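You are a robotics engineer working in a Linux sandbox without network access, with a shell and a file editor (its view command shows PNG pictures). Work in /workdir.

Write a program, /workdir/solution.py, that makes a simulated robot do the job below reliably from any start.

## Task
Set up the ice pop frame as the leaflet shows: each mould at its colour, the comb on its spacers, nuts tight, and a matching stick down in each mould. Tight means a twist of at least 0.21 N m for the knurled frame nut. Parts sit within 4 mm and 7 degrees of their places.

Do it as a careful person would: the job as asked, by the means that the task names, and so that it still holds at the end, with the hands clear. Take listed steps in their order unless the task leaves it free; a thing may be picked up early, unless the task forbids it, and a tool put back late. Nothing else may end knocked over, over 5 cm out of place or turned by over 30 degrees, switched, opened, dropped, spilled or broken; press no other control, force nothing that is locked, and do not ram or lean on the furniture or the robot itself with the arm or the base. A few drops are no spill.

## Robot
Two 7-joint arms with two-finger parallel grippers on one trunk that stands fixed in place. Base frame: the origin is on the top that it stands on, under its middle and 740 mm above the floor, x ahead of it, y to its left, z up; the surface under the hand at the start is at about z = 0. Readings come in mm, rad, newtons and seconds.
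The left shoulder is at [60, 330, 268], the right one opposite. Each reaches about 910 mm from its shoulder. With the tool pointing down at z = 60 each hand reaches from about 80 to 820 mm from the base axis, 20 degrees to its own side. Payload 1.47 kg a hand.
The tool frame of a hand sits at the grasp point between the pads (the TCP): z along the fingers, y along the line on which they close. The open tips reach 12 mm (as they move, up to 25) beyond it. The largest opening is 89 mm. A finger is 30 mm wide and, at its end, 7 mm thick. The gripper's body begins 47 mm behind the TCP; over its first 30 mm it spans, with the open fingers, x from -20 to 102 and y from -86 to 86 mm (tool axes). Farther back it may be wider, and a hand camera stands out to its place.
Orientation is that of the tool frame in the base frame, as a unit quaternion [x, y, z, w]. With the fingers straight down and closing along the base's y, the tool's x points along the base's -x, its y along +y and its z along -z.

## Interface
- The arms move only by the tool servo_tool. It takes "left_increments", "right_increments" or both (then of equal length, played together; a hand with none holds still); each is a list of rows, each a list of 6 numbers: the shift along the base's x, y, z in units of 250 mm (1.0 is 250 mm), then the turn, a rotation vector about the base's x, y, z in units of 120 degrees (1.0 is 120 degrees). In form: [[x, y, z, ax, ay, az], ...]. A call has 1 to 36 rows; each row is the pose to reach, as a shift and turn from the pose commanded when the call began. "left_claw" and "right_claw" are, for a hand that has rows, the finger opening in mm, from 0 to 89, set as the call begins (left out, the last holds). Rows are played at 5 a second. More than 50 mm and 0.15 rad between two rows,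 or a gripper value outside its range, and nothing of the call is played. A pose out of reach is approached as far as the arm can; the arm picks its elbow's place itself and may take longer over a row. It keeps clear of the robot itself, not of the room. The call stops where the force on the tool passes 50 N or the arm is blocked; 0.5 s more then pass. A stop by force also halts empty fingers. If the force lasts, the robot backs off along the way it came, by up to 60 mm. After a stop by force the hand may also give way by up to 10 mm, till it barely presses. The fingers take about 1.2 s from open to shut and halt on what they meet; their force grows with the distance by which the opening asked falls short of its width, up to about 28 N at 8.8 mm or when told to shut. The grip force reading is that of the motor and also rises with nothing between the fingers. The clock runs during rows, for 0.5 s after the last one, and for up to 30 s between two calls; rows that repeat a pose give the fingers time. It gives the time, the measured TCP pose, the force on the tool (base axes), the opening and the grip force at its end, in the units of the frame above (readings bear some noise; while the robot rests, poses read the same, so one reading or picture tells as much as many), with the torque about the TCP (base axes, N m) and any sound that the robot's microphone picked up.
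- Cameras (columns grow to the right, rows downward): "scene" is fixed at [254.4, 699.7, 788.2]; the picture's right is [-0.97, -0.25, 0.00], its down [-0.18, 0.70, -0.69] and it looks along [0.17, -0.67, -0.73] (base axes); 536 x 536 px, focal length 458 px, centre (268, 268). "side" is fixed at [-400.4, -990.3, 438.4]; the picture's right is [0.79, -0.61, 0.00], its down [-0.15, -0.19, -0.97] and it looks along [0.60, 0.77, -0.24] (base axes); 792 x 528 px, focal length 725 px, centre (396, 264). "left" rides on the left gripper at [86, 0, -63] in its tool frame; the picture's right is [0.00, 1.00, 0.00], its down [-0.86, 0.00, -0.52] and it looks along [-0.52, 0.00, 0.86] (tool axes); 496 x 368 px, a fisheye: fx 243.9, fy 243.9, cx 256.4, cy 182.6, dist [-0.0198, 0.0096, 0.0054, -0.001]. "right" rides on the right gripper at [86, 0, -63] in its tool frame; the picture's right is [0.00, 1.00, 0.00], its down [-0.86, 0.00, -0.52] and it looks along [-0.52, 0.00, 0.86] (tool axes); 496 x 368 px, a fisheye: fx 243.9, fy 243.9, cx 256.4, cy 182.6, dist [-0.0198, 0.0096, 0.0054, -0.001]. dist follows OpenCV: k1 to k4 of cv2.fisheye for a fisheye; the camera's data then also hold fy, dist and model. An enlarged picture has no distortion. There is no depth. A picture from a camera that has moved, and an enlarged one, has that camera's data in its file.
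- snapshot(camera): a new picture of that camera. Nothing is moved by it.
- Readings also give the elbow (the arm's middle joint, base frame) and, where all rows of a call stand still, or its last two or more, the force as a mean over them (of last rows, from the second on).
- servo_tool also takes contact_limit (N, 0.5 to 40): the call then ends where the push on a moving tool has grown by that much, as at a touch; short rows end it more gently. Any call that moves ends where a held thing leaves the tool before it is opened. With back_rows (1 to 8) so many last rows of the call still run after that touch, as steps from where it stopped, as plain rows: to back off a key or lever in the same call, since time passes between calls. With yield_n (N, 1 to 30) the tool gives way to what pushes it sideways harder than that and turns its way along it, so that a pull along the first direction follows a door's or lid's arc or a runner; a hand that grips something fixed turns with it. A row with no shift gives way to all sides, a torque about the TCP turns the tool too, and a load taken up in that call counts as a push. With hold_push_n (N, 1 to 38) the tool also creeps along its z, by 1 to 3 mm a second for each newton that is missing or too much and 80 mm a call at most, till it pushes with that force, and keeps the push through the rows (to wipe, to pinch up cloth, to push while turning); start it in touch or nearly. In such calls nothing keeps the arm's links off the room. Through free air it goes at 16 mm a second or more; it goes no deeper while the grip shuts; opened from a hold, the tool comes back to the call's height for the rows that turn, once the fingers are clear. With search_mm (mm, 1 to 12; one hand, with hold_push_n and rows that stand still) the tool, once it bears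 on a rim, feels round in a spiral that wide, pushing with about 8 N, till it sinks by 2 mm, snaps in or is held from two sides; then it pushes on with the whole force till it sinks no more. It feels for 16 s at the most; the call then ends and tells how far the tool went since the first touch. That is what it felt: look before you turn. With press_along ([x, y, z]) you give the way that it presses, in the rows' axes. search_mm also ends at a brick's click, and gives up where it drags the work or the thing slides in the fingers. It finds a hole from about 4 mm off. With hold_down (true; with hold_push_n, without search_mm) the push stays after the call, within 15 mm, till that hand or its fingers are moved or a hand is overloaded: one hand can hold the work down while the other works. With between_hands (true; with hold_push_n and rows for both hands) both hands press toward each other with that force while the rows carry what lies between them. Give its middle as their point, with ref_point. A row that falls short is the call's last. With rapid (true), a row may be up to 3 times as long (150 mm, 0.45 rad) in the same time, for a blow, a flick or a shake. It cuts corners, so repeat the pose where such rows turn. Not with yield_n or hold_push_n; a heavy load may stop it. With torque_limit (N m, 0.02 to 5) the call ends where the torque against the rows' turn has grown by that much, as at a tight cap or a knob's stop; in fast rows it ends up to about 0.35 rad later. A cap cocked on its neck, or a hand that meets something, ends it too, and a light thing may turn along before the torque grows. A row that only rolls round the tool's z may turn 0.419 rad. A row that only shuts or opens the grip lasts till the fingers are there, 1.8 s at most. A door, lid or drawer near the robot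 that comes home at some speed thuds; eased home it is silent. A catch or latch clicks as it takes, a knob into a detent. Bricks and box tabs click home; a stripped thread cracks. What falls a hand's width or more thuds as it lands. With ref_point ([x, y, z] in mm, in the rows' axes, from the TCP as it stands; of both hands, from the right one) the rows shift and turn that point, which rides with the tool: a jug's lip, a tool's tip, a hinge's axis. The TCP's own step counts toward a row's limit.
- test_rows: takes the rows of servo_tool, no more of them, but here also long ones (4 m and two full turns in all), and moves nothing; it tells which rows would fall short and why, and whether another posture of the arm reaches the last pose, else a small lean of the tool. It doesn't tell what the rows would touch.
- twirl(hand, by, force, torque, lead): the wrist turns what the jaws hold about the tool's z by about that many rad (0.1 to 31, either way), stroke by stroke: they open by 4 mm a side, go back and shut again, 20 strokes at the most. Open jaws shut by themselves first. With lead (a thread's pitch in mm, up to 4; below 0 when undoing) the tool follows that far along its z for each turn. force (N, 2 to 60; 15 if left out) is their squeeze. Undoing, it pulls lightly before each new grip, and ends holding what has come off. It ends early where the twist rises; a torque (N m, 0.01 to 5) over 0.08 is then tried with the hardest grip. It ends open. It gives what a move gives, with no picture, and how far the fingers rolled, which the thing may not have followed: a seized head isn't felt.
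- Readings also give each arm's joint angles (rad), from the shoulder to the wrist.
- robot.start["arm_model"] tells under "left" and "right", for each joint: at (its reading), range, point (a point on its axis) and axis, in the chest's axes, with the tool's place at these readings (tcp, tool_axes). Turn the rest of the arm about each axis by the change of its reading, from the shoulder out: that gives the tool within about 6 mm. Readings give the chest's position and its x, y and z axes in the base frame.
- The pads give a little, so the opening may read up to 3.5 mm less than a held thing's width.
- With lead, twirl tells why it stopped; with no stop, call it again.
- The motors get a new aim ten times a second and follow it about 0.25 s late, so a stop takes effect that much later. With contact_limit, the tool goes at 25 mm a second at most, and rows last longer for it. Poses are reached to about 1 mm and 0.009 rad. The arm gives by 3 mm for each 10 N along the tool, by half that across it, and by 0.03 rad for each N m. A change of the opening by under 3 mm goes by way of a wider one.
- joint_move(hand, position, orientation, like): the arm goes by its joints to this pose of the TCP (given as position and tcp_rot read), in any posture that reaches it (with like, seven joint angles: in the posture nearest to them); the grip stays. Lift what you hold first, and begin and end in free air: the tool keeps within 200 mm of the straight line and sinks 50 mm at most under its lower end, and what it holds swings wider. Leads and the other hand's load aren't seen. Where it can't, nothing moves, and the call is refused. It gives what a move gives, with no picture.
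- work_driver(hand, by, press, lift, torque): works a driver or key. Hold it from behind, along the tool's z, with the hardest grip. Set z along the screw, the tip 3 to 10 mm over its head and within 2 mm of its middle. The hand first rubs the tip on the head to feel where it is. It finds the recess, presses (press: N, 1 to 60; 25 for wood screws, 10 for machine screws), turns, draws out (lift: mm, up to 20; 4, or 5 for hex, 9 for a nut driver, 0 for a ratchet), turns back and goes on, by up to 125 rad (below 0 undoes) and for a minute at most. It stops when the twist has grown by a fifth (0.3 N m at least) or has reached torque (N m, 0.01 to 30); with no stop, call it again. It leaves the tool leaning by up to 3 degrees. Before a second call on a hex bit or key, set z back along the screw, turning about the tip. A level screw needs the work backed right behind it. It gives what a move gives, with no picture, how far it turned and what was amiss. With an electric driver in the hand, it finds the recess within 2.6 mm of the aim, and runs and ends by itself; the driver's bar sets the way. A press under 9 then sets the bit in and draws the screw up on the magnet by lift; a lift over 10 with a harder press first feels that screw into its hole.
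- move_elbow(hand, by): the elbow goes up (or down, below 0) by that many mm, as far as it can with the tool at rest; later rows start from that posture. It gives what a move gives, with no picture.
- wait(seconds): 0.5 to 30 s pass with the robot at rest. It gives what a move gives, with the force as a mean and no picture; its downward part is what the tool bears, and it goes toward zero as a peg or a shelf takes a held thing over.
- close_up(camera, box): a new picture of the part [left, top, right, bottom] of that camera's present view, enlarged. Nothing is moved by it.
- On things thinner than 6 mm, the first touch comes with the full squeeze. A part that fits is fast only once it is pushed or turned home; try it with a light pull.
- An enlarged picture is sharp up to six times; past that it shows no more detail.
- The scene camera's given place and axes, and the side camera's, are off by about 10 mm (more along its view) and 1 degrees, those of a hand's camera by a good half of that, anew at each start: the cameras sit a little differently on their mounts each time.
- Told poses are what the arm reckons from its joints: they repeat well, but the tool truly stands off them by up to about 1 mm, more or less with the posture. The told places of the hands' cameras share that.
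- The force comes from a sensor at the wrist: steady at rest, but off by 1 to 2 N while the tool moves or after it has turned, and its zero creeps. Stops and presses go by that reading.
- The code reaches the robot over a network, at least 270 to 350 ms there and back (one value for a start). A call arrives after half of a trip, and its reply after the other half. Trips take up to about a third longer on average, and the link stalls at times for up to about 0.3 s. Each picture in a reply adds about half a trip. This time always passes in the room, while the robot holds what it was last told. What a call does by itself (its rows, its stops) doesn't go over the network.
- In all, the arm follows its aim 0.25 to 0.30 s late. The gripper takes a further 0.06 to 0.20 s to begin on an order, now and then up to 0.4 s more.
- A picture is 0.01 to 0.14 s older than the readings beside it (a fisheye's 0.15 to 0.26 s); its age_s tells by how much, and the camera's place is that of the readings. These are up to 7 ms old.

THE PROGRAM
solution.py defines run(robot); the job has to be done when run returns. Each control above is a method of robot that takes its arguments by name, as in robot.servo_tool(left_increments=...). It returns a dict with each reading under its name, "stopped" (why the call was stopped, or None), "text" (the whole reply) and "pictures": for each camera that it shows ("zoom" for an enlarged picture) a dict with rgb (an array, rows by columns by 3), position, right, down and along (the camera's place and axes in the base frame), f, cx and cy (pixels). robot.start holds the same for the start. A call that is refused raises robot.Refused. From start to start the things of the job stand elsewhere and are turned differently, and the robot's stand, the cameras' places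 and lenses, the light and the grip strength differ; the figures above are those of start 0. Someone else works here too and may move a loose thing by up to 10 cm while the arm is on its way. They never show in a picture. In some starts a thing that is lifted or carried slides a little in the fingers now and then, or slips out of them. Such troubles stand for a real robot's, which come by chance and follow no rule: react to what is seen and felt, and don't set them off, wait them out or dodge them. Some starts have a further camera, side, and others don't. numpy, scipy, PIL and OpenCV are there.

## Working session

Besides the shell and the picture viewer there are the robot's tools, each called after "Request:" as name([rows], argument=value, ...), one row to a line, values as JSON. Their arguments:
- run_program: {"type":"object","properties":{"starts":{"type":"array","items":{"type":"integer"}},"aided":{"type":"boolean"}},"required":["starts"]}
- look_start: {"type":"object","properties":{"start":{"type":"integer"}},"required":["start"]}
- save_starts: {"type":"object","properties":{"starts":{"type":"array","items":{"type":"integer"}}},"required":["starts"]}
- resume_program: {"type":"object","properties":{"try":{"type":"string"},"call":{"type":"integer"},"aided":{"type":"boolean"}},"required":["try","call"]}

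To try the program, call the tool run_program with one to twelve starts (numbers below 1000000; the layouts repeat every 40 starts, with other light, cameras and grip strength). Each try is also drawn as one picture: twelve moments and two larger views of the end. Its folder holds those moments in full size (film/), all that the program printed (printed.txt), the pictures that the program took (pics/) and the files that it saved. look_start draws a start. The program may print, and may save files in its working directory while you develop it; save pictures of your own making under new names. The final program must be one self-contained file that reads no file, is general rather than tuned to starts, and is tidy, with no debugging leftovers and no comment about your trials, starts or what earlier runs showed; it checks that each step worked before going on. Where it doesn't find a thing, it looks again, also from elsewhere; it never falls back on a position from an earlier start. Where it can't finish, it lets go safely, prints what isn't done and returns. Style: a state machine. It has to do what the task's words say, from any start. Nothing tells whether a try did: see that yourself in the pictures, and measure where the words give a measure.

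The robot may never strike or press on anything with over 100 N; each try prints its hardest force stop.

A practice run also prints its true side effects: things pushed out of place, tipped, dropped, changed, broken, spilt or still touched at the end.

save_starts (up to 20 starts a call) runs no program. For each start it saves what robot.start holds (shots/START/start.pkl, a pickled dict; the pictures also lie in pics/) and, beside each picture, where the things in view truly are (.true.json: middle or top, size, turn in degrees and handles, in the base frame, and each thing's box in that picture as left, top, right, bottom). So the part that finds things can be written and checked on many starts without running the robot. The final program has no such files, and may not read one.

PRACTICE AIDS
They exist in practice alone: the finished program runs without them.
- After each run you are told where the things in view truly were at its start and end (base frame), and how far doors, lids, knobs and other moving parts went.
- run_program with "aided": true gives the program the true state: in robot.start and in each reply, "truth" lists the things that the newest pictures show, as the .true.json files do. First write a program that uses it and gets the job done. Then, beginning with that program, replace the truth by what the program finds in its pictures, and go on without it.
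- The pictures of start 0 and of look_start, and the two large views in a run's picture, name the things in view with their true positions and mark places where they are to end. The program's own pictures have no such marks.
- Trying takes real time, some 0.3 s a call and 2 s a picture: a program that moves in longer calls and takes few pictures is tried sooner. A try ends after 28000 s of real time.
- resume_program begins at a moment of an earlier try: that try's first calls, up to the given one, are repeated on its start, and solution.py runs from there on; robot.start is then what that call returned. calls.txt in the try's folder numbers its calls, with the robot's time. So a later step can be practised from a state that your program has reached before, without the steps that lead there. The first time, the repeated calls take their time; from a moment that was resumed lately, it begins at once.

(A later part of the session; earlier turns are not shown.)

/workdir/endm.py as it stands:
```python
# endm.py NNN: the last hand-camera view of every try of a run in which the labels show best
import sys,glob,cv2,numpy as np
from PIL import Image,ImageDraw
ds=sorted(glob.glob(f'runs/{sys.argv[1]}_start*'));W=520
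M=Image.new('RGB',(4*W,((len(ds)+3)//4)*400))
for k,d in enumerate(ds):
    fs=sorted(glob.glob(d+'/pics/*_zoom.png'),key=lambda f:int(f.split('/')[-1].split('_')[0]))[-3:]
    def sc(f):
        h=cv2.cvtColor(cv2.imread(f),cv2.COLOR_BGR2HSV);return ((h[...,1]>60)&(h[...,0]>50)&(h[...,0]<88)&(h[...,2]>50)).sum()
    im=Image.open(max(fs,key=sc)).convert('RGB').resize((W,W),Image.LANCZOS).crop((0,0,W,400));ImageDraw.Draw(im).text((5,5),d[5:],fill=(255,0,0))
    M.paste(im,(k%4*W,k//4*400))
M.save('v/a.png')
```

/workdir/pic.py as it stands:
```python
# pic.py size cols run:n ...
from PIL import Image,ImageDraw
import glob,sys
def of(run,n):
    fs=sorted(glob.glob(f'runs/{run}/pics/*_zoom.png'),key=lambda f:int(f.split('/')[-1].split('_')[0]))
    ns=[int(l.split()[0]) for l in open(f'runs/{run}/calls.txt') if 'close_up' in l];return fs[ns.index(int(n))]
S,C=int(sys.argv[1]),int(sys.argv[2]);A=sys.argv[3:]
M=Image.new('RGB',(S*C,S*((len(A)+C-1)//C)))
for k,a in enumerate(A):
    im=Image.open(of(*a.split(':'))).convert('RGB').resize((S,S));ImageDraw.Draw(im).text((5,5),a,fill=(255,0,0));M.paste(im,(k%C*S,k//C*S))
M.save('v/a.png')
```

View /workdir/v/a.png

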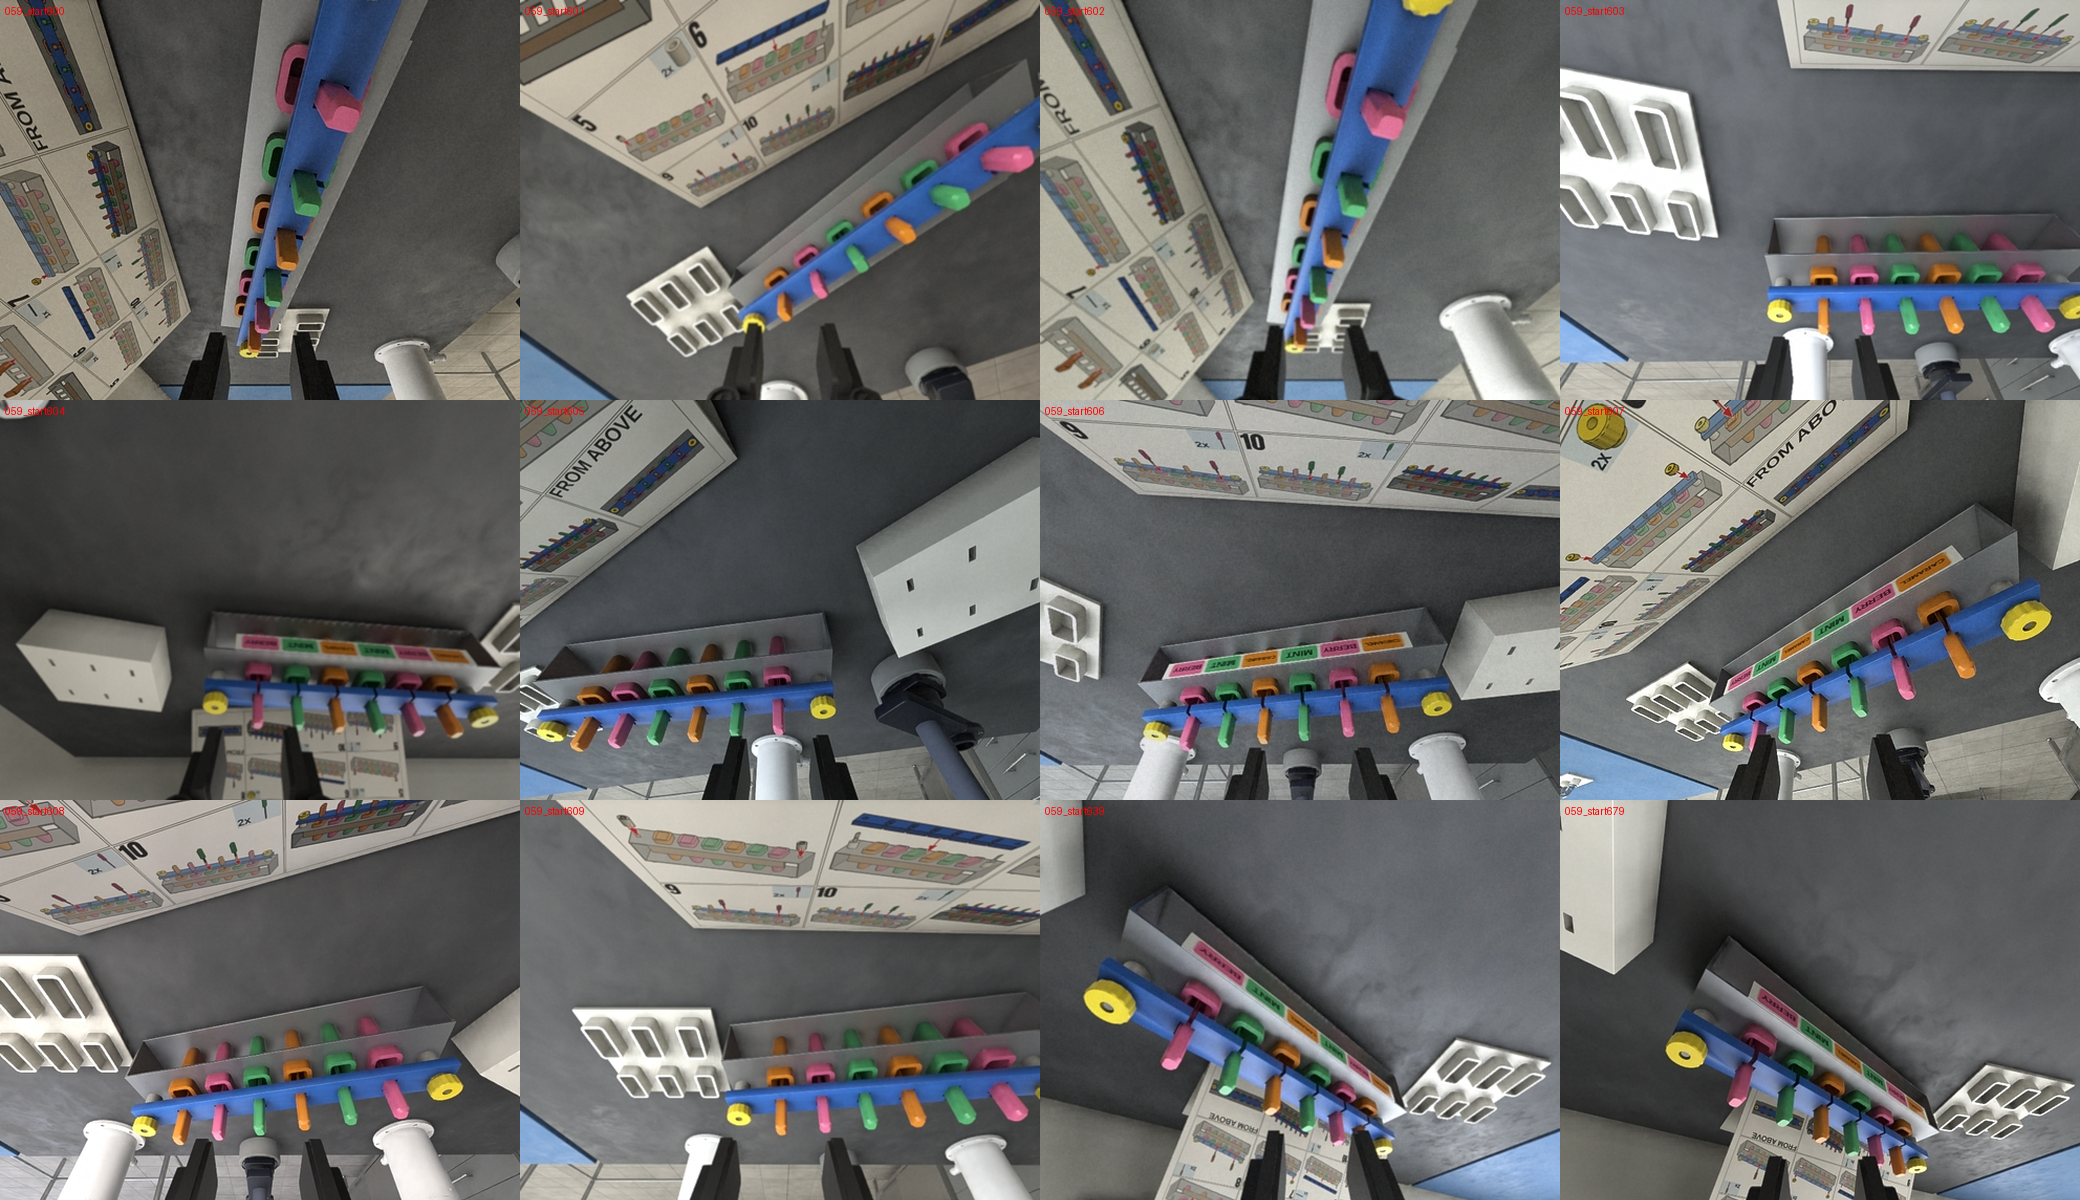

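Request:
run_program(starts=[611,612,614,615,620,622,627,719])

```text
start 611: the program ran to its end; ended at 1162 s after 509 calls; force stops 0; side effects: none; picture: runs/060_start611/film.png
truly, at the start (base frame, mm): ice pop frame middle [348.0, 64.0, 65.0], turned -90.0 degrees; orange pop mould middle [415.0, 393.0, 50.0], turned -73.0 degrees; pink pop mould middle [351.0, 310.0, 50.0], turned -73.0 degrees; green pop mould middle [315.0, 425.0, 50.0], turned -73.0 degrees; orange pop mould middle [333.0, 368.0, 50.0], turned -73.0 degrees; green pop mould middle [466.0, 160.0, 42.0], turned 177.0 degrees; pink pop mould middle [397.0, 451.0, 50.0], turned -73.0 degrees; orange pop stick middle [321.0, -319.0, 62.0], turned -95.0 degrees; pink pop stick middle [385.0, -276.0, 62.0], turned -95.0 degrees; green pop stick middle [381.0, -324.0, 62.0], turned -95.0 degrees; orange pop stick middle [389.0, -228.0, 62.0], turned -95.0 degrees; green pop stick middle [330.0, -223.0, 62.0], turned -95.0 degrees; pink pop stick middle [325.0, -271.0, 62.0], turned -95.0 degrees; stick comb middle [254.0, 59.0, 6.0], turned -91.0 degrees; spacer middle [235.0, 275.0, 11.0], turned -177.0 degrees; spacer middle [188.0, -155.0, 11.0], turned -73.0 degrees
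truly, at the end (base frame, mm): ice pop frame middle [349.0, 64.0, 65.0], turned -90.0 degrees; orange pop mould middle [350.0, 184.0, 52.0], turned -90.0 degrees; pink pop mould middle [349.0, -56.0, 52.0], turned -90.0 degrees; green pop mould middle [350.0, 87.0, 52.0], turned -90.0 degrees; orange pop mould middle [350.0, 40.0, 52.0], turned -90.0 degrees; green pop mould middle [349.0, -9.0, 52.0], turned 90.0 degrees; pink pop mould middle [350.0, 136.0, 52.0], turned -90.0 degrees; orange pop stick middle [349.0, 40.0, 96.0], turned -90.0 degrees; pink pop stick middle [349.0, -56.0, 96.0], turned -90.0 degrees; green pop stick middle [349.0, -8.0, 96.0], turned -90.0 degrees; orange pop stick middle [349.0, 185.0, 96.0], turned -90.0 degrees; green pop stick middle [350.0, 89.0, 96.0], turned -90.0 degrees; pink pop stick middle [349.0, 137.0, 96.0], turned -90.0 degrees; stick comb middle [349.0, 65.0, 108.0], turned -90.0 degrees; spacer middle [350.0, 234.0, 91.0], turned 130.0 degrees; spacer middle [349.0, -106.0, 91.0], turned -49.0 degrees
Trouble in 'approach': the white spacer isn't where it was
The frame is set up.

start 612: the program ran to its end; ended at 1018 s after 453 calls; force stops 0; side effects: none; picture: runs/060_start612/film.png
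truly, at the start (base frame, mm): ice pop frame middle [378.0, -40.0, 65.0], turned -90.0 degrees; orange pop mould middle [572.0, 180.0, 42.0], turned 126.0 degrees; pink pop mould middle [306.0, 169.0, 44.0], turned 145.0 degrees; green pop mould middle [341.0, 428.0, 13.0], turned 50.0 degrees; orange pop mould middle [303.0, 284.0, 50.0], turned -92.0 degrees; green pop mould middle [473.0, 169.0, 42.0], turned 132.0 degrees; pink pop mould middle [484.0, 337.0, 42.0], turned 25.0 degrees; orange pop stick middle [349.0, -376.0, 62.0], turned -97.0 degrees; pink pop stick middle [414.0, -336.0, 62.0], turned -97.0 degrees; green pop stick middle [409.0, -383.0, 62.0], turned -97.0 degrees; orange pop stick middle [420.0, -288.0, 62.0], turned -97.0 degrees; green pop stick middle [361.0, -281.0, 62.0], turned -97.0 degrees; pink pop stick middle [355.0, -328.0, 62.0], turned -97.0 degrees; stick comb middle [260.0, -36.0, 6.0], turned -90.0 degrees; spacer middle [106.0, 51.0, 11.0], turned 14.0 degrees; spacer middle [107.0, -231.0, 11.0], turned 87.0 degrees
truly, at the end (base frame, mm): ice pop frame middle [378.0, -40.0, 65.0], turned -90.0 degrees; orange pop mould middle [379.0, -64.0, 52.0], turned 90.0 degrees; pink pop mould middle [380.0, -160.0, 52.0], turned 90.0 degrees; green pop mould middle [379.0, -17.0, 52.0], turned -90.0 degrees; orange pop mould middle [379.0, 79.0, 52.0], turned -90.0 degrees; green pop mould middle [379.0, -112.0, 52.0], turned 90.0 degrees; pink pop mould middle [379.0, 32.0, 52.0], turned 90.0 degrees; orange pop stick middle [380.0, -64.0, 96.0], turned -90.0 degrees; pink pop stick middle [380.0, -160.0, 96.0], turned -90.0 degrees; green pop stick middle [380.0, -113.0, 96.0], turned -90.0 degrees; orange pop stick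 middle [379.0, 79.0, 96.0], turned -90.0 degrees; green pop stick middle [379.0, -17.0, 96.0], turned -90.0 degrees; pink pop stick middle [379.0, 31.0, 96.0], turned -90.0 degrees; stick comb middle [380.0, -40.0, 108.0], turned -90.0 degrees; spacer middle [379.0, 129.0, 91.0], turned 83.0 degrees; spacer middle [379.0, -210.0, 91.0], turned 123.0 degrees
The frame is set up.

start 614: the program ran to its end; ended at 1119 s after 472 calls; force stops 0; side effects: none; picture: runs/060_start614/film.png
truly, at the start (base frame, mm): ice pop frame middle [244.0, -16.0, 65.0], turned -92.0 degrees; orange pop mould middle [303.0, 285.0, 50.0], turned -90.0 degrees; pink pop mould middle [217.0, 225.0, 50.0], turned -90.0 degrees; green pop mould middle [284.0, 443.0, 42.0], turned -36.0 degrees; orange pop mould middle [217.0, 285.0, 50.0], turned -90.0 degrees; green pop mould middle [388.0, 202.0, 42.0], turned 67.0 degrees; pink pop mould middle [475.0, 269.0, 42.0], turned -29.0 degrees; orange pop stick middle [188.0, -399.0, 62.0], turned -122.0 degrees; pink pop stick middle [264.0, -390.0, 62.0], turned -122.0 degrees; green pop stick middle [238.0, -431.0, 62.0], turned -122.0 degrees; orange pop stick middle [290.0, -350.0, 62.0], turned -122.0 degrees; green pop stick middle [239.0, -318.0, 62.0], turned -122.0 degrees; pink pop stick middle [213.0, -358.0, 62.0], turned -122.0 degrees; stick comb middle [126.0, -23.0, 6.0], turned -88.0 degrees; spacer middle [-37.0, 161.0, 11.0], turned -46.0 degrees; spacer middle [7.0, -100.0, 11.0], turned -112.0 degrees
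truly, at the end (base frame, mm): ice pop frame middle [244.0, -16.0, 65.0], turned -92.0 degrees; orange pop mould middle [249.0, 104.0, 52.0], turned -92.0 degrees; pink pop mould middle [241.0, -135.0, 52.0], turned -92.0 degrees; green pop mould middle [246.0, 8.0, 52.0], turned -92.0 degrees; orange pop mould middle [244.0, -39.0, 52.0], turned -92.0 degrees; green pop mould middle [242.0, -88.0, 52.0], turned 88.0 degrees; pink pop mould middle [248.0, 57.0, 52.0], turned -92.0 degrees; orange pop stick middle [244.0, -40.0, 96.0], turned -92.0 degrees; pink pop stick middle [241.0, -136.0, 96.0], turned -92.0 degrees; green pop stick middle [243.0, -87.0, 96.0], turned -92.0 degrees; orange pop stick middle [249.0, 103.0, 96.0], turned -92.0 degrees; green pop stick middle [245.0, 9.0, 96.0], turned -92.0 degrees; pink pop stick middle [248.0, 57.0, 96.0], turned -92.0 degrees; stick comb middle [245.0, -16.0, 108.0], turned -92.0 degrees; spacer middle [239.0, -186.0, 91.0], turned -138.0 degrees; knurled frame nut middle [250.0, 154.0, 123.0], turned -123.0 degrees
Trouble in 'carry': the left hand would fall short
The frame is set up.

start 615: the program ran to its end; ended at 1172 s after 485 calls; force stops 0; side effects: none; picture: runs/060_start615/film.png
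truly, at the start (base frame, mm): ice pop frame middle [276.0, -76.0, 65.0], turned -87.0 degrees; orange pop mould middle [273.0, 224.0, 50.0], turned -92.0 degrees; pink pop mould middle [185.0, 167.0, 50.0], turned -92.0 degrees; green pop mould middle [291.0, 415.0, 42.0], turned -81.0 degrees; orange pop mould middle [187.0, 226.0, 50.0], turned -92.0 degrees; green pop mould middle [271.0, 164.0, 50.0], turned -92.0 degrees; pink pop mould middle [361.0, 221.0, 42.0], turned -56.0 degrees; orange pop stick middle [232.0, -449.0, 62.0], turned -107.0 degrees; pink pop stick middle [303.0, -421.0, 62.0], turned -107.0 degrees; green pop stick middle [289.0, -467.0, 62.0], turned -107.0 degrees; orange pop stick middle [318.0, -375.0, 62.0], turned -107.0 degrees; green pop stick middle [260.0, -357.0, 62.0], turned -107.0 degrees; pink pop stick middle [246.0, -403.0, 62.0], turned -107.0 degrees; stick comb middle [158.0, -76.0, 6.0], turned -85.0 degrees; spacer middle [-21.0, 89.0, 11.0], turned -106.0 degrees; spacer middle [149.0, -319.0, 11.0], turned 63.0 degrees
truly, at the end (base frame, mm): ice pop frame middle [276.0, -76.0, 65.0], turned -87.0 degrees; orange pop mould middle [278.0, -100.0, 52.0], turned -87.0 degrees; pink pop mould middle [283.0, -196.0, 52.0], turned -87.0 degrees; green pop mould middle [276.0, -52.0, 52.0], turned -87.0 degrees; orange pop mould middle [271.0, 44.0, 52.0], turned -87.0 degrees; green pop mould middle [281.0, -149.0, 52.0], turned -87.0 degrees; pink pop mould middle [273.0, -4.0, 52.0], turned -87.0 degrees; orange pop stick middle [279.0, -101.0, 96.0], turned -87.0 degrees; pink pop stick middle [284.0, -197.0, 96.0], turned -87.0 degrees; green pop stick middle [281.0, -149.0, 96.0], turned -87.0 degrees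; orange pop stick middle [271.0, 42.0, 96.0], turned -87.0 degrees; green pop stick middle [276.0, -53.0, 96.0], turned -87.0 degrees; pink pop stick middle [273.0, -5.0, 96.0], turned -87.0 degrees; stick comb middle [277.0, -77.0, 108.0], turned -87.0 degrees; spacer middle [269.0, 93.0, 91.0], turned -33.0 degrees; spacer middle [285.0, -246.0, 91.0], turned 49.0 degrees
The frame is set up.

start 620: the program ran to its end; ended at 1128 s after 492 calls; force stops 0; side effects: none; picture: runs/060_start620/film.png
truly, at the start (base frame, mm): ice pop frame middle [392.0, 84.0, 65.0], turned -84.0 degrees; orange pop mould middle [403.0, 385.0, 50.0], turned -90.0 degrees; pink pop mould middle [317.0, 325.0, 50.0], turned -90.0 degrees; green pop mould middle [255.0, 557.0, 42.0], turned -5.0 degrees; orange pop mould middle [317.0, 385.0, 50.0], turned -90.0 degrees; green pop mould middle [533.0, 286.0, 42.0], turned 50.0 degrees; pink pop mould middle [416.0, 536.0, 42.0], turned -83.0 degrees; orange pop stick middle [220.0, -295.0, 62.0], turned -91.0 degrees; pink pop stick middle [281.0, -248.0, 62.0], turned -91.0 degrees; green pop stick middle [280.0, -296.0, 62.0], turned -91.0 degrees; orange pop stick middle [282.0, -200.0, 62.0], turned -91.0 degrees; green pop stick middle [222.0, -199.0, 62.0], turned -91.0 degrees; pink pop stick middle [221.0, -247.0, 62.0], turned -91.0 degrees; stick comb middle [257.0, 36.0, 6.0], turned -79.0 degrees; spacer middle [168.0, 223.0, 11.0], turned 4.0 degrees; spacer middle [158.0, -74.0, 11.0], turned 82.0 degrees
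truly, at the end (base frame, mm): ice pop frame middle [392.0, 84.0, 65.0], turned -84.0 degrees; orange pop mould middle [396.0, 60.0, 52.0], turned -84.0 degrees; pink pop mould middle [405.0, -36.0, 52.0], turned -84.0 degrees; green pop mould middle [391.0, 108.0, 52.0], turned 96.0 degrees; orange pop mould middle [381.0, 203.0, 52.0], turned -84.0 degrees; green pop mould middle [400.0, 12.0, 52.0], turned 96.0 degrees; pink pop mould middle [386.0, 156.0, 52.0], turned -84.0 degrees; orange pop stick middle [396.0, 61.0, 96.0], turned -84.0 degrees; pink pop stick middle [406.0, -34.0, 96.0], turned -84.0 degrees; green pop stick middle [401.0, 14.0, 96.0], turned -82.0 degrees; orange pop stick middle [382.0, 204.0, 96.0], turned -84.0 degrees; green pop stick middle [391.0, 110.0, 96.0], turned -84.0 degrees; pink pop stick middle [386.0, 157.0, 96.0], turned -84.0 degrees; stick comb middle [393.0, 85.0, 108.0], turned -84.0 degrees; spacer middle [376.0, 254.0, 91.0], turned -37.0 degrees; spacer middle [410.0, -85.0, 91.0], turned 78.0 degrees
Trouble in 'carry': the green stick slipped out of the fingers
The frame is set up.

start 622: the program ran to its end; ended at 1205 s after 528 calls; force stops 0; side effects: none; picture: runs/060_start622/film.png
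truly, at the start (base frame, mm): ice pop frame middle [295.0, -71.0, 65.0], turned -89.0 degrees; orange pop mould middle [469.0, 164.0, 42.0], turned -85.0 degrees; pink pop mould middle [245.0, 178.0, 50.0], turned -89.0 degrees; green pop mould middle [242.0, 298.0, 50.0], turned -89.0 degrees; orange pop mould middle [244.0, 238.0, 50.0], turned -89.0 degrees; green pop mould middle [438.0, 86.0, 42.0], turned -77.0 degrees; pink pop mould middle [485.0, 229.0, 42.0], turned -71.0 degrees; orange pop stick middle [230.0, -417.0, 62.0], turned -110.0 degrees; pink pop stick middle [303.0, -393.0, 62.0], turned -110.0 degrees; green pop stick middle [286.0, -438.0, 62.0], turned -110.0 degrees; orange pop stick middle [319.0, -348.0, 62.0], turned -110.0 degrees; green pop stick middle [263.0, -327.0, 62.0], turned -110.0 degrees; pink pop stick middle [246.0, -372.0, 62.0], turned -110.0 degrees; stick comb middle [170.0, -62.0, 6.0], turned -90.0 degrees; spacer middle [148.0, 186.0, 11.0], turned -47.0 degrees; spacer middle [22.0, -243.0, 11.0], turned 129.0 degrees
truly, at the end (base frame, mm): ice pop frame middle [294.0, -70.0, 65.0], turned -88.0 degrees; orange pop mould middle [296.0, -94.0, 52.0], turned -88.0 degrees; pink pop mould middle [299.0, -190.0, 52.0], turned -88.0 degrees; green pop mould middle [295.0, -47.0, 52.0], turned -88.0 degrees; orange pop mould middle [292.0, 50.0, 52.0], turned -88.0 degrees; green pop mould middle [297.0, -142.0, 52.0], turned -88.0 degrees; pink pop mould middle [294.0, 2.0, 52.0], turned -88.0 degrees; orange pop stick middle [297.0, -95.0, 96.0], turned -88.0 degrees; pink pop stick middle [300.0, -191.0, 96.0], turned -88.0 degrees; green pop stick middle [298.0, -143.0, 96.0], turned -88.0 degrees; orange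 pop stick middle [292.0, 49.0, 96.0], turned -88.0 degrees; green pop stick middle [295.0, -47.0, 96.0], turned -88.0 degrees; pink pop stick middle [294.0, 1.0, 96.0], turned -88.0 degrees; stick comb middle [296.0, -71.0, 108.0], turned -88.0 degrees; spacer middle [291.0, 99.0, 91.0], turned -20.0 degrees; spacer middle [300.0, -241.0, 91.0], turned -111.0 degrees
Trouble in 'approach': the white spacer isn't where it was
Trouble in 'carry': the white spacer slipped out of the fingers
The frame is set up.

start 627: the program ran to its end; ended at 1153 s after 512 calls; force stops 0; side effects: none; picture: runs/060_start627/film.png
truly, at the start (base frame, mm): ice pop frame middle [304.0, -38.0, 65.0], turned -96.0 degrees; orange pop mould middle [353.0, 285.0, 50.0], turned -90.0 degrees; pink pop mould middle [267.0, 225.0, 50.0], turned -90.0 degrees; green pop mould middle [226.0, 439.0, 42.0], turned 92.0 degrees; orange pop mould middle [182.0, 273.0, 13.0], turned 12.0 degrees; green pop mould middle [353.0, 225.0, 50.0], turned -90.0 degrees; pink pop mould middle [432.0, 276.0, 42.0], turned -151.0 degrees; orange pop stick middle [324.0, -434.0, 62.0], turned -65.0 degrees; pink pop stick middle [359.0, -365.0, 62.0], turned -65.0 degrees; green pop stick middle [379.0, -409.0, 62.0], turned -65.0 degrees; orange pop stick middle [339.0, -322.0, 62.0], turned -65.0 degrees; green pop stick middle [284.0, -347.0, 62.0], turned -65.0 degrees; pink pop stick middle [304.0, -390.0, 62.0], turned -65.0 degrees; stick comb middle [164.0, -23.0, 6.0], turned -98.0 degrees; spacer middle [28.0, 128.0, 11.0], turned 100.0 degrees; spacer middle [67.0, -230.0, 11.0], turned -161.0 degrees
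truly, at the end (base frame, mm): ice pop frame middle [304.0, -37.0, 65.0], turned -96.0 degrees; orange pop mould middle [317.0, 83.0, 52.0], turned -96.0 degrees; pink pop mould middle [293.0, -156.0, 52.0], turned -96.0 degrees; green pop mould middle [307.0, -14.0, 52.0], turned 84.0 degrees; orange pop mould middle [303.0, -61.0, 52.0], turned 84.0 degrees; green pop mould middle [297.0, -109.0, 52.0], turned -96.0 degrees; pink pop mould middle [313.0, 34.0, 52.0], turned 84.0 degrees; orange pop stick middle [302.0, -61.0, 96.0], turned -96.0 degrees; pink pop stick middle [312.0, 35.0, 96.0], turned -96.0 degrees; green pop stick middle [298.0, -108.0, 96.0], turned -96.0 degrees; orange pop stick middle [317.0, 82.0, 96.0], turned -96.0 degrees; green pop stick middle [307.0, -13.0, 96.0], turned -96.0 degrees; pink pop stick middle [292.0, -156.0, 96.0], turned -96.0 degrees; stick comb middle [305.0, -37.0, 108.0], turned -96.0 degrees; spacer middle [323.0, 132.0, 91.0], turned 79.0 degrees; spacer middle [287.0, -207.0, 91.0], turned -144.0 degrees
Trouble in 'carry': the pink mould slipped out of the fingers
Trouble in 'carry': no free way for the left arm
The frame is set up.

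start 719: the program ran to its end; ended at 1069 s after 484 calls; force stops 0; side effects: none; picture: runs/060_start719/film.png
truly, at the start (base frame, mm): ice pop frame middle [399.0, -231.0, 65.0], turned -102.0 degrees; orange pop mould middle [391.0, 96.0, 50.0], turned -75.0 degrees; pink pop mould middle [323.0, 16.0, 50.0], turned -75.0 degrees; green pop mould middle [292.0, 132.0, 50.0], turned -75.0 degrees; orange pop mould middle [308.0, 74.0, 50.0], turned -75.0 degrees; green pop mould middle [406.0, 38.0, 50.0], turned -75.0 degrees; pink pop mould middle [375.0, 154.0, 50.0], turned -75.0 degrees; orange pop stick middle [272.0, -588.0, 62.0], turned -94.0 degrees; pink pop stick middle [335.0, -543.0, 62.0], turned -94.0 degrees; green pop stick middle [332.0, -591.0, 62.0], turned -94.0 degrees; orange pop stick middle [338.0, -496.0, 62.0], turned -94.0 degrees; green pop stick middle [278.0, -492.0, 62.0], turned -94.0 degrees; pink pop stick middle [275.0, -540.0, 62.0], turned -94.0 degrees; stick comb middle [239.0, -250.0, 6.0], turned -87.0 degrees; spacer middle [108.0, -103.0, 11.0], turned 126.0 degrees; spacer middle [118.0, -412.0, 11.0], turned 115.0 degrees
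truly, at the end (base frame, mm): ice pop frame middle [399.0, -231.0, 65.0], turned -102.0 degrees; orange pop mould middle [425.0, -113.0, 52.0], turned -102.0 degrees; pink pop mould middle [376.0, -349.0, 52.0], turned -102.0 degrees; green pop mould middle [406.0, -207.0, 52.0], turned -101.0 degrees; orange pop mould middle [395.0, -255.0, 52.0], turned -102.0 degrees; green pop mould middle [386.0, -302.0, 52.0], turned -102.0 degrees; pink pop mould middle [415.0, -161.0, 52.0], turned -102.0 degrees; orange pop stick middle [395.0, -254.0, 96.0], turned -102.0 degrees; pink pop stick middle [414.0, -160.0, 96.0], turned -102.0 degrees; green pop stick middle [385.0, -301.0, 96.0], turned -102.0 degrees; orange pop stick middle [424.0, -113.0, 96.0], turned -102.0 degrees; green pop stick middle [405.0, -207.0, 96.0], turned -102.0 degrees; pink pop stick middle [376.0, -348.0, 96.0], turned -102.0 degrees; stick comb middle [400.0, -230.0, 108.0], turned -102.0 degrees; spacer middle [435.0, -65.0, 91.0], turned 160.0 degrees; spacer middle [365.0, -398.0, 91.0], turned 78.0 degrees
The frame is set up.
```

```bash
cd /workdir && python3 endm.py 060 && md5sum solution.py bak/final_059.py runs/060_start614/solution.py; ls runs/060_start614/film; grep close_up runs/060_start614/calls.txt | tail -8; grep -n twirl runs/060_start614/calls.txt
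```

```text
cc7a46e6412a00a6d255adae86acc625  solution.py
cc7a46e6412a00a6d255adae86acc625  bak/final_059.py
cc7a46e6412a00a6d255adae86acc625  runs/060_start614/solution.py
00_0s.png
01_26s.png
02_83s.png
03_110s.png
04_143s.png
05_206s.png
06_261s.png
07_366s.png
08_455s.png
09_672s.png
10_1014s.png
11_1119s.png
445 1074.3 s close_up
449 1077.9 s close_up
457 1093.1 s close_up
458 1093.6 s close_up
462 1102.7 s close_up
464 1105.0 s close_up
469 1115.3 s close_up
472 1119.1 s close_up
284:284 581.9 s twirl
295:295 671.9 s twirl
340:340 814.2 s twirl
351:351 913.6 s twirl
```

View /workdir/v/a.png

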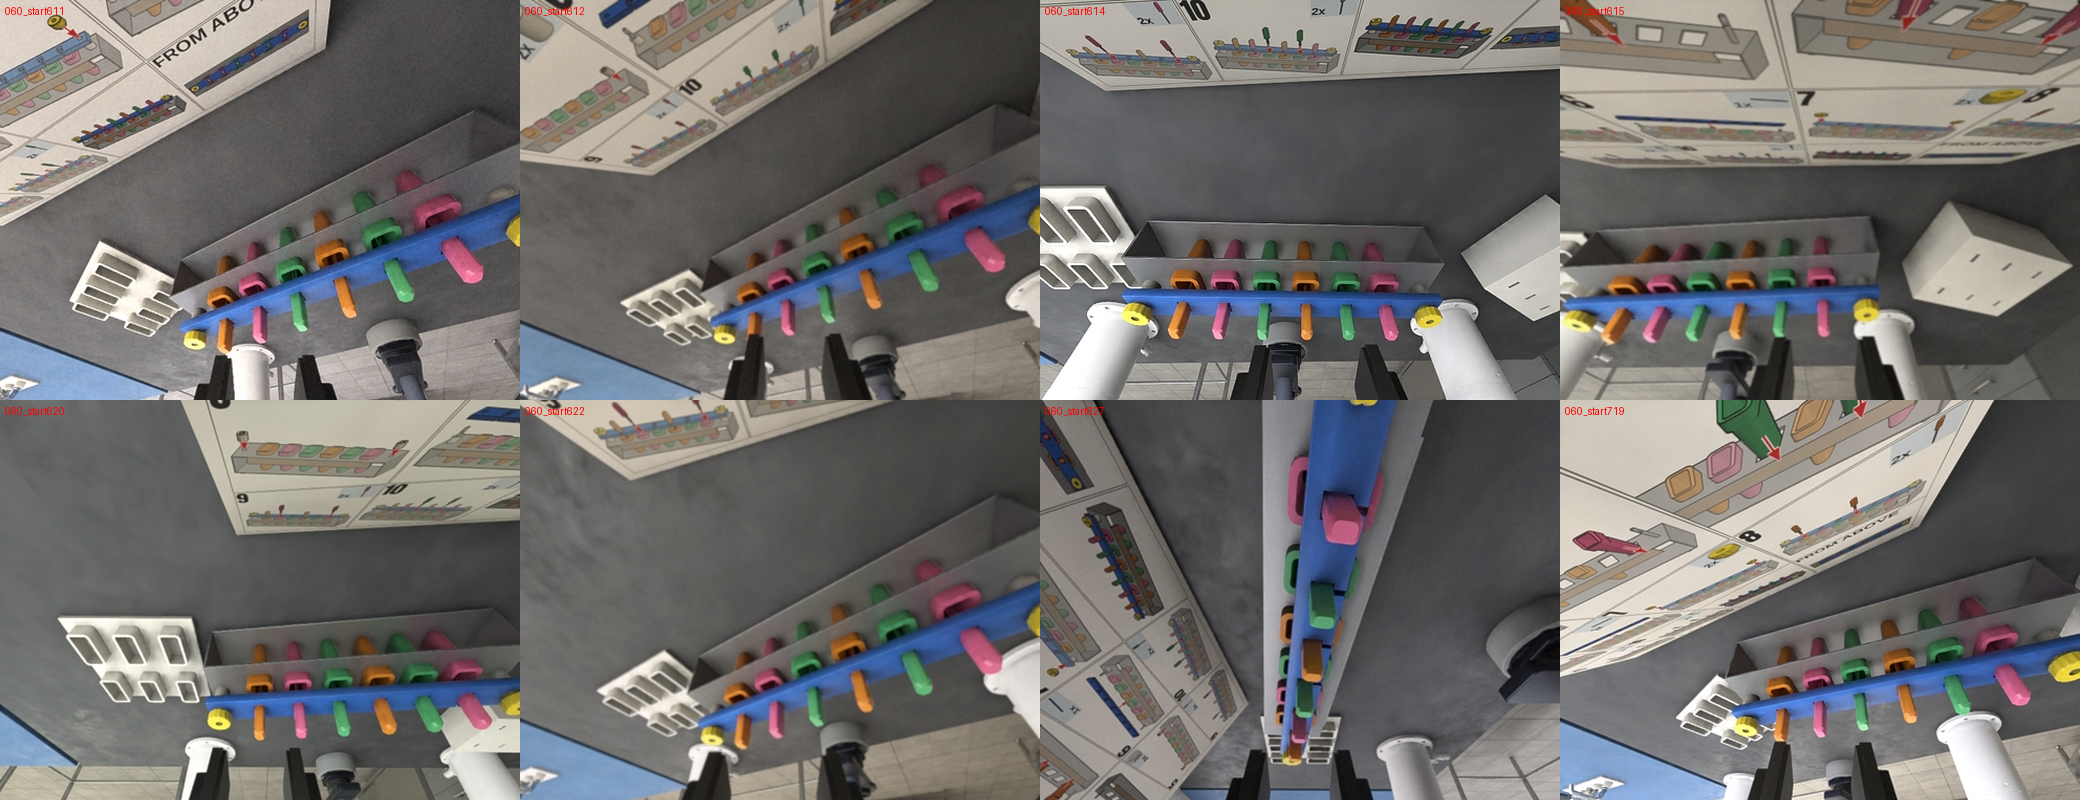

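```bash
cd /workdir && python3 pic.py 640 3 060_start614:464 060_start614:469 060_start614:472
```

```text
(no output)
```

View /workdir/v/a.png

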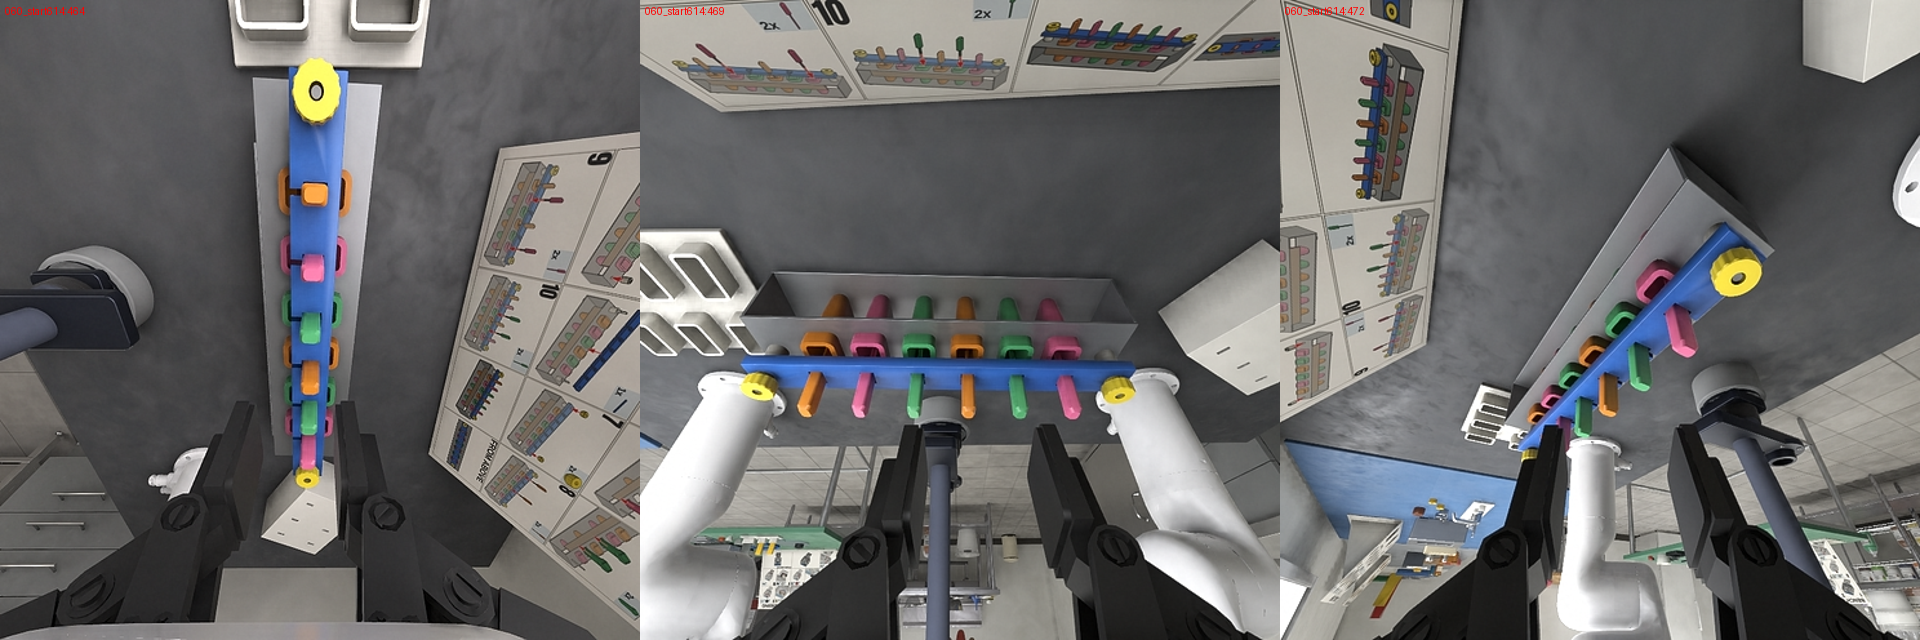

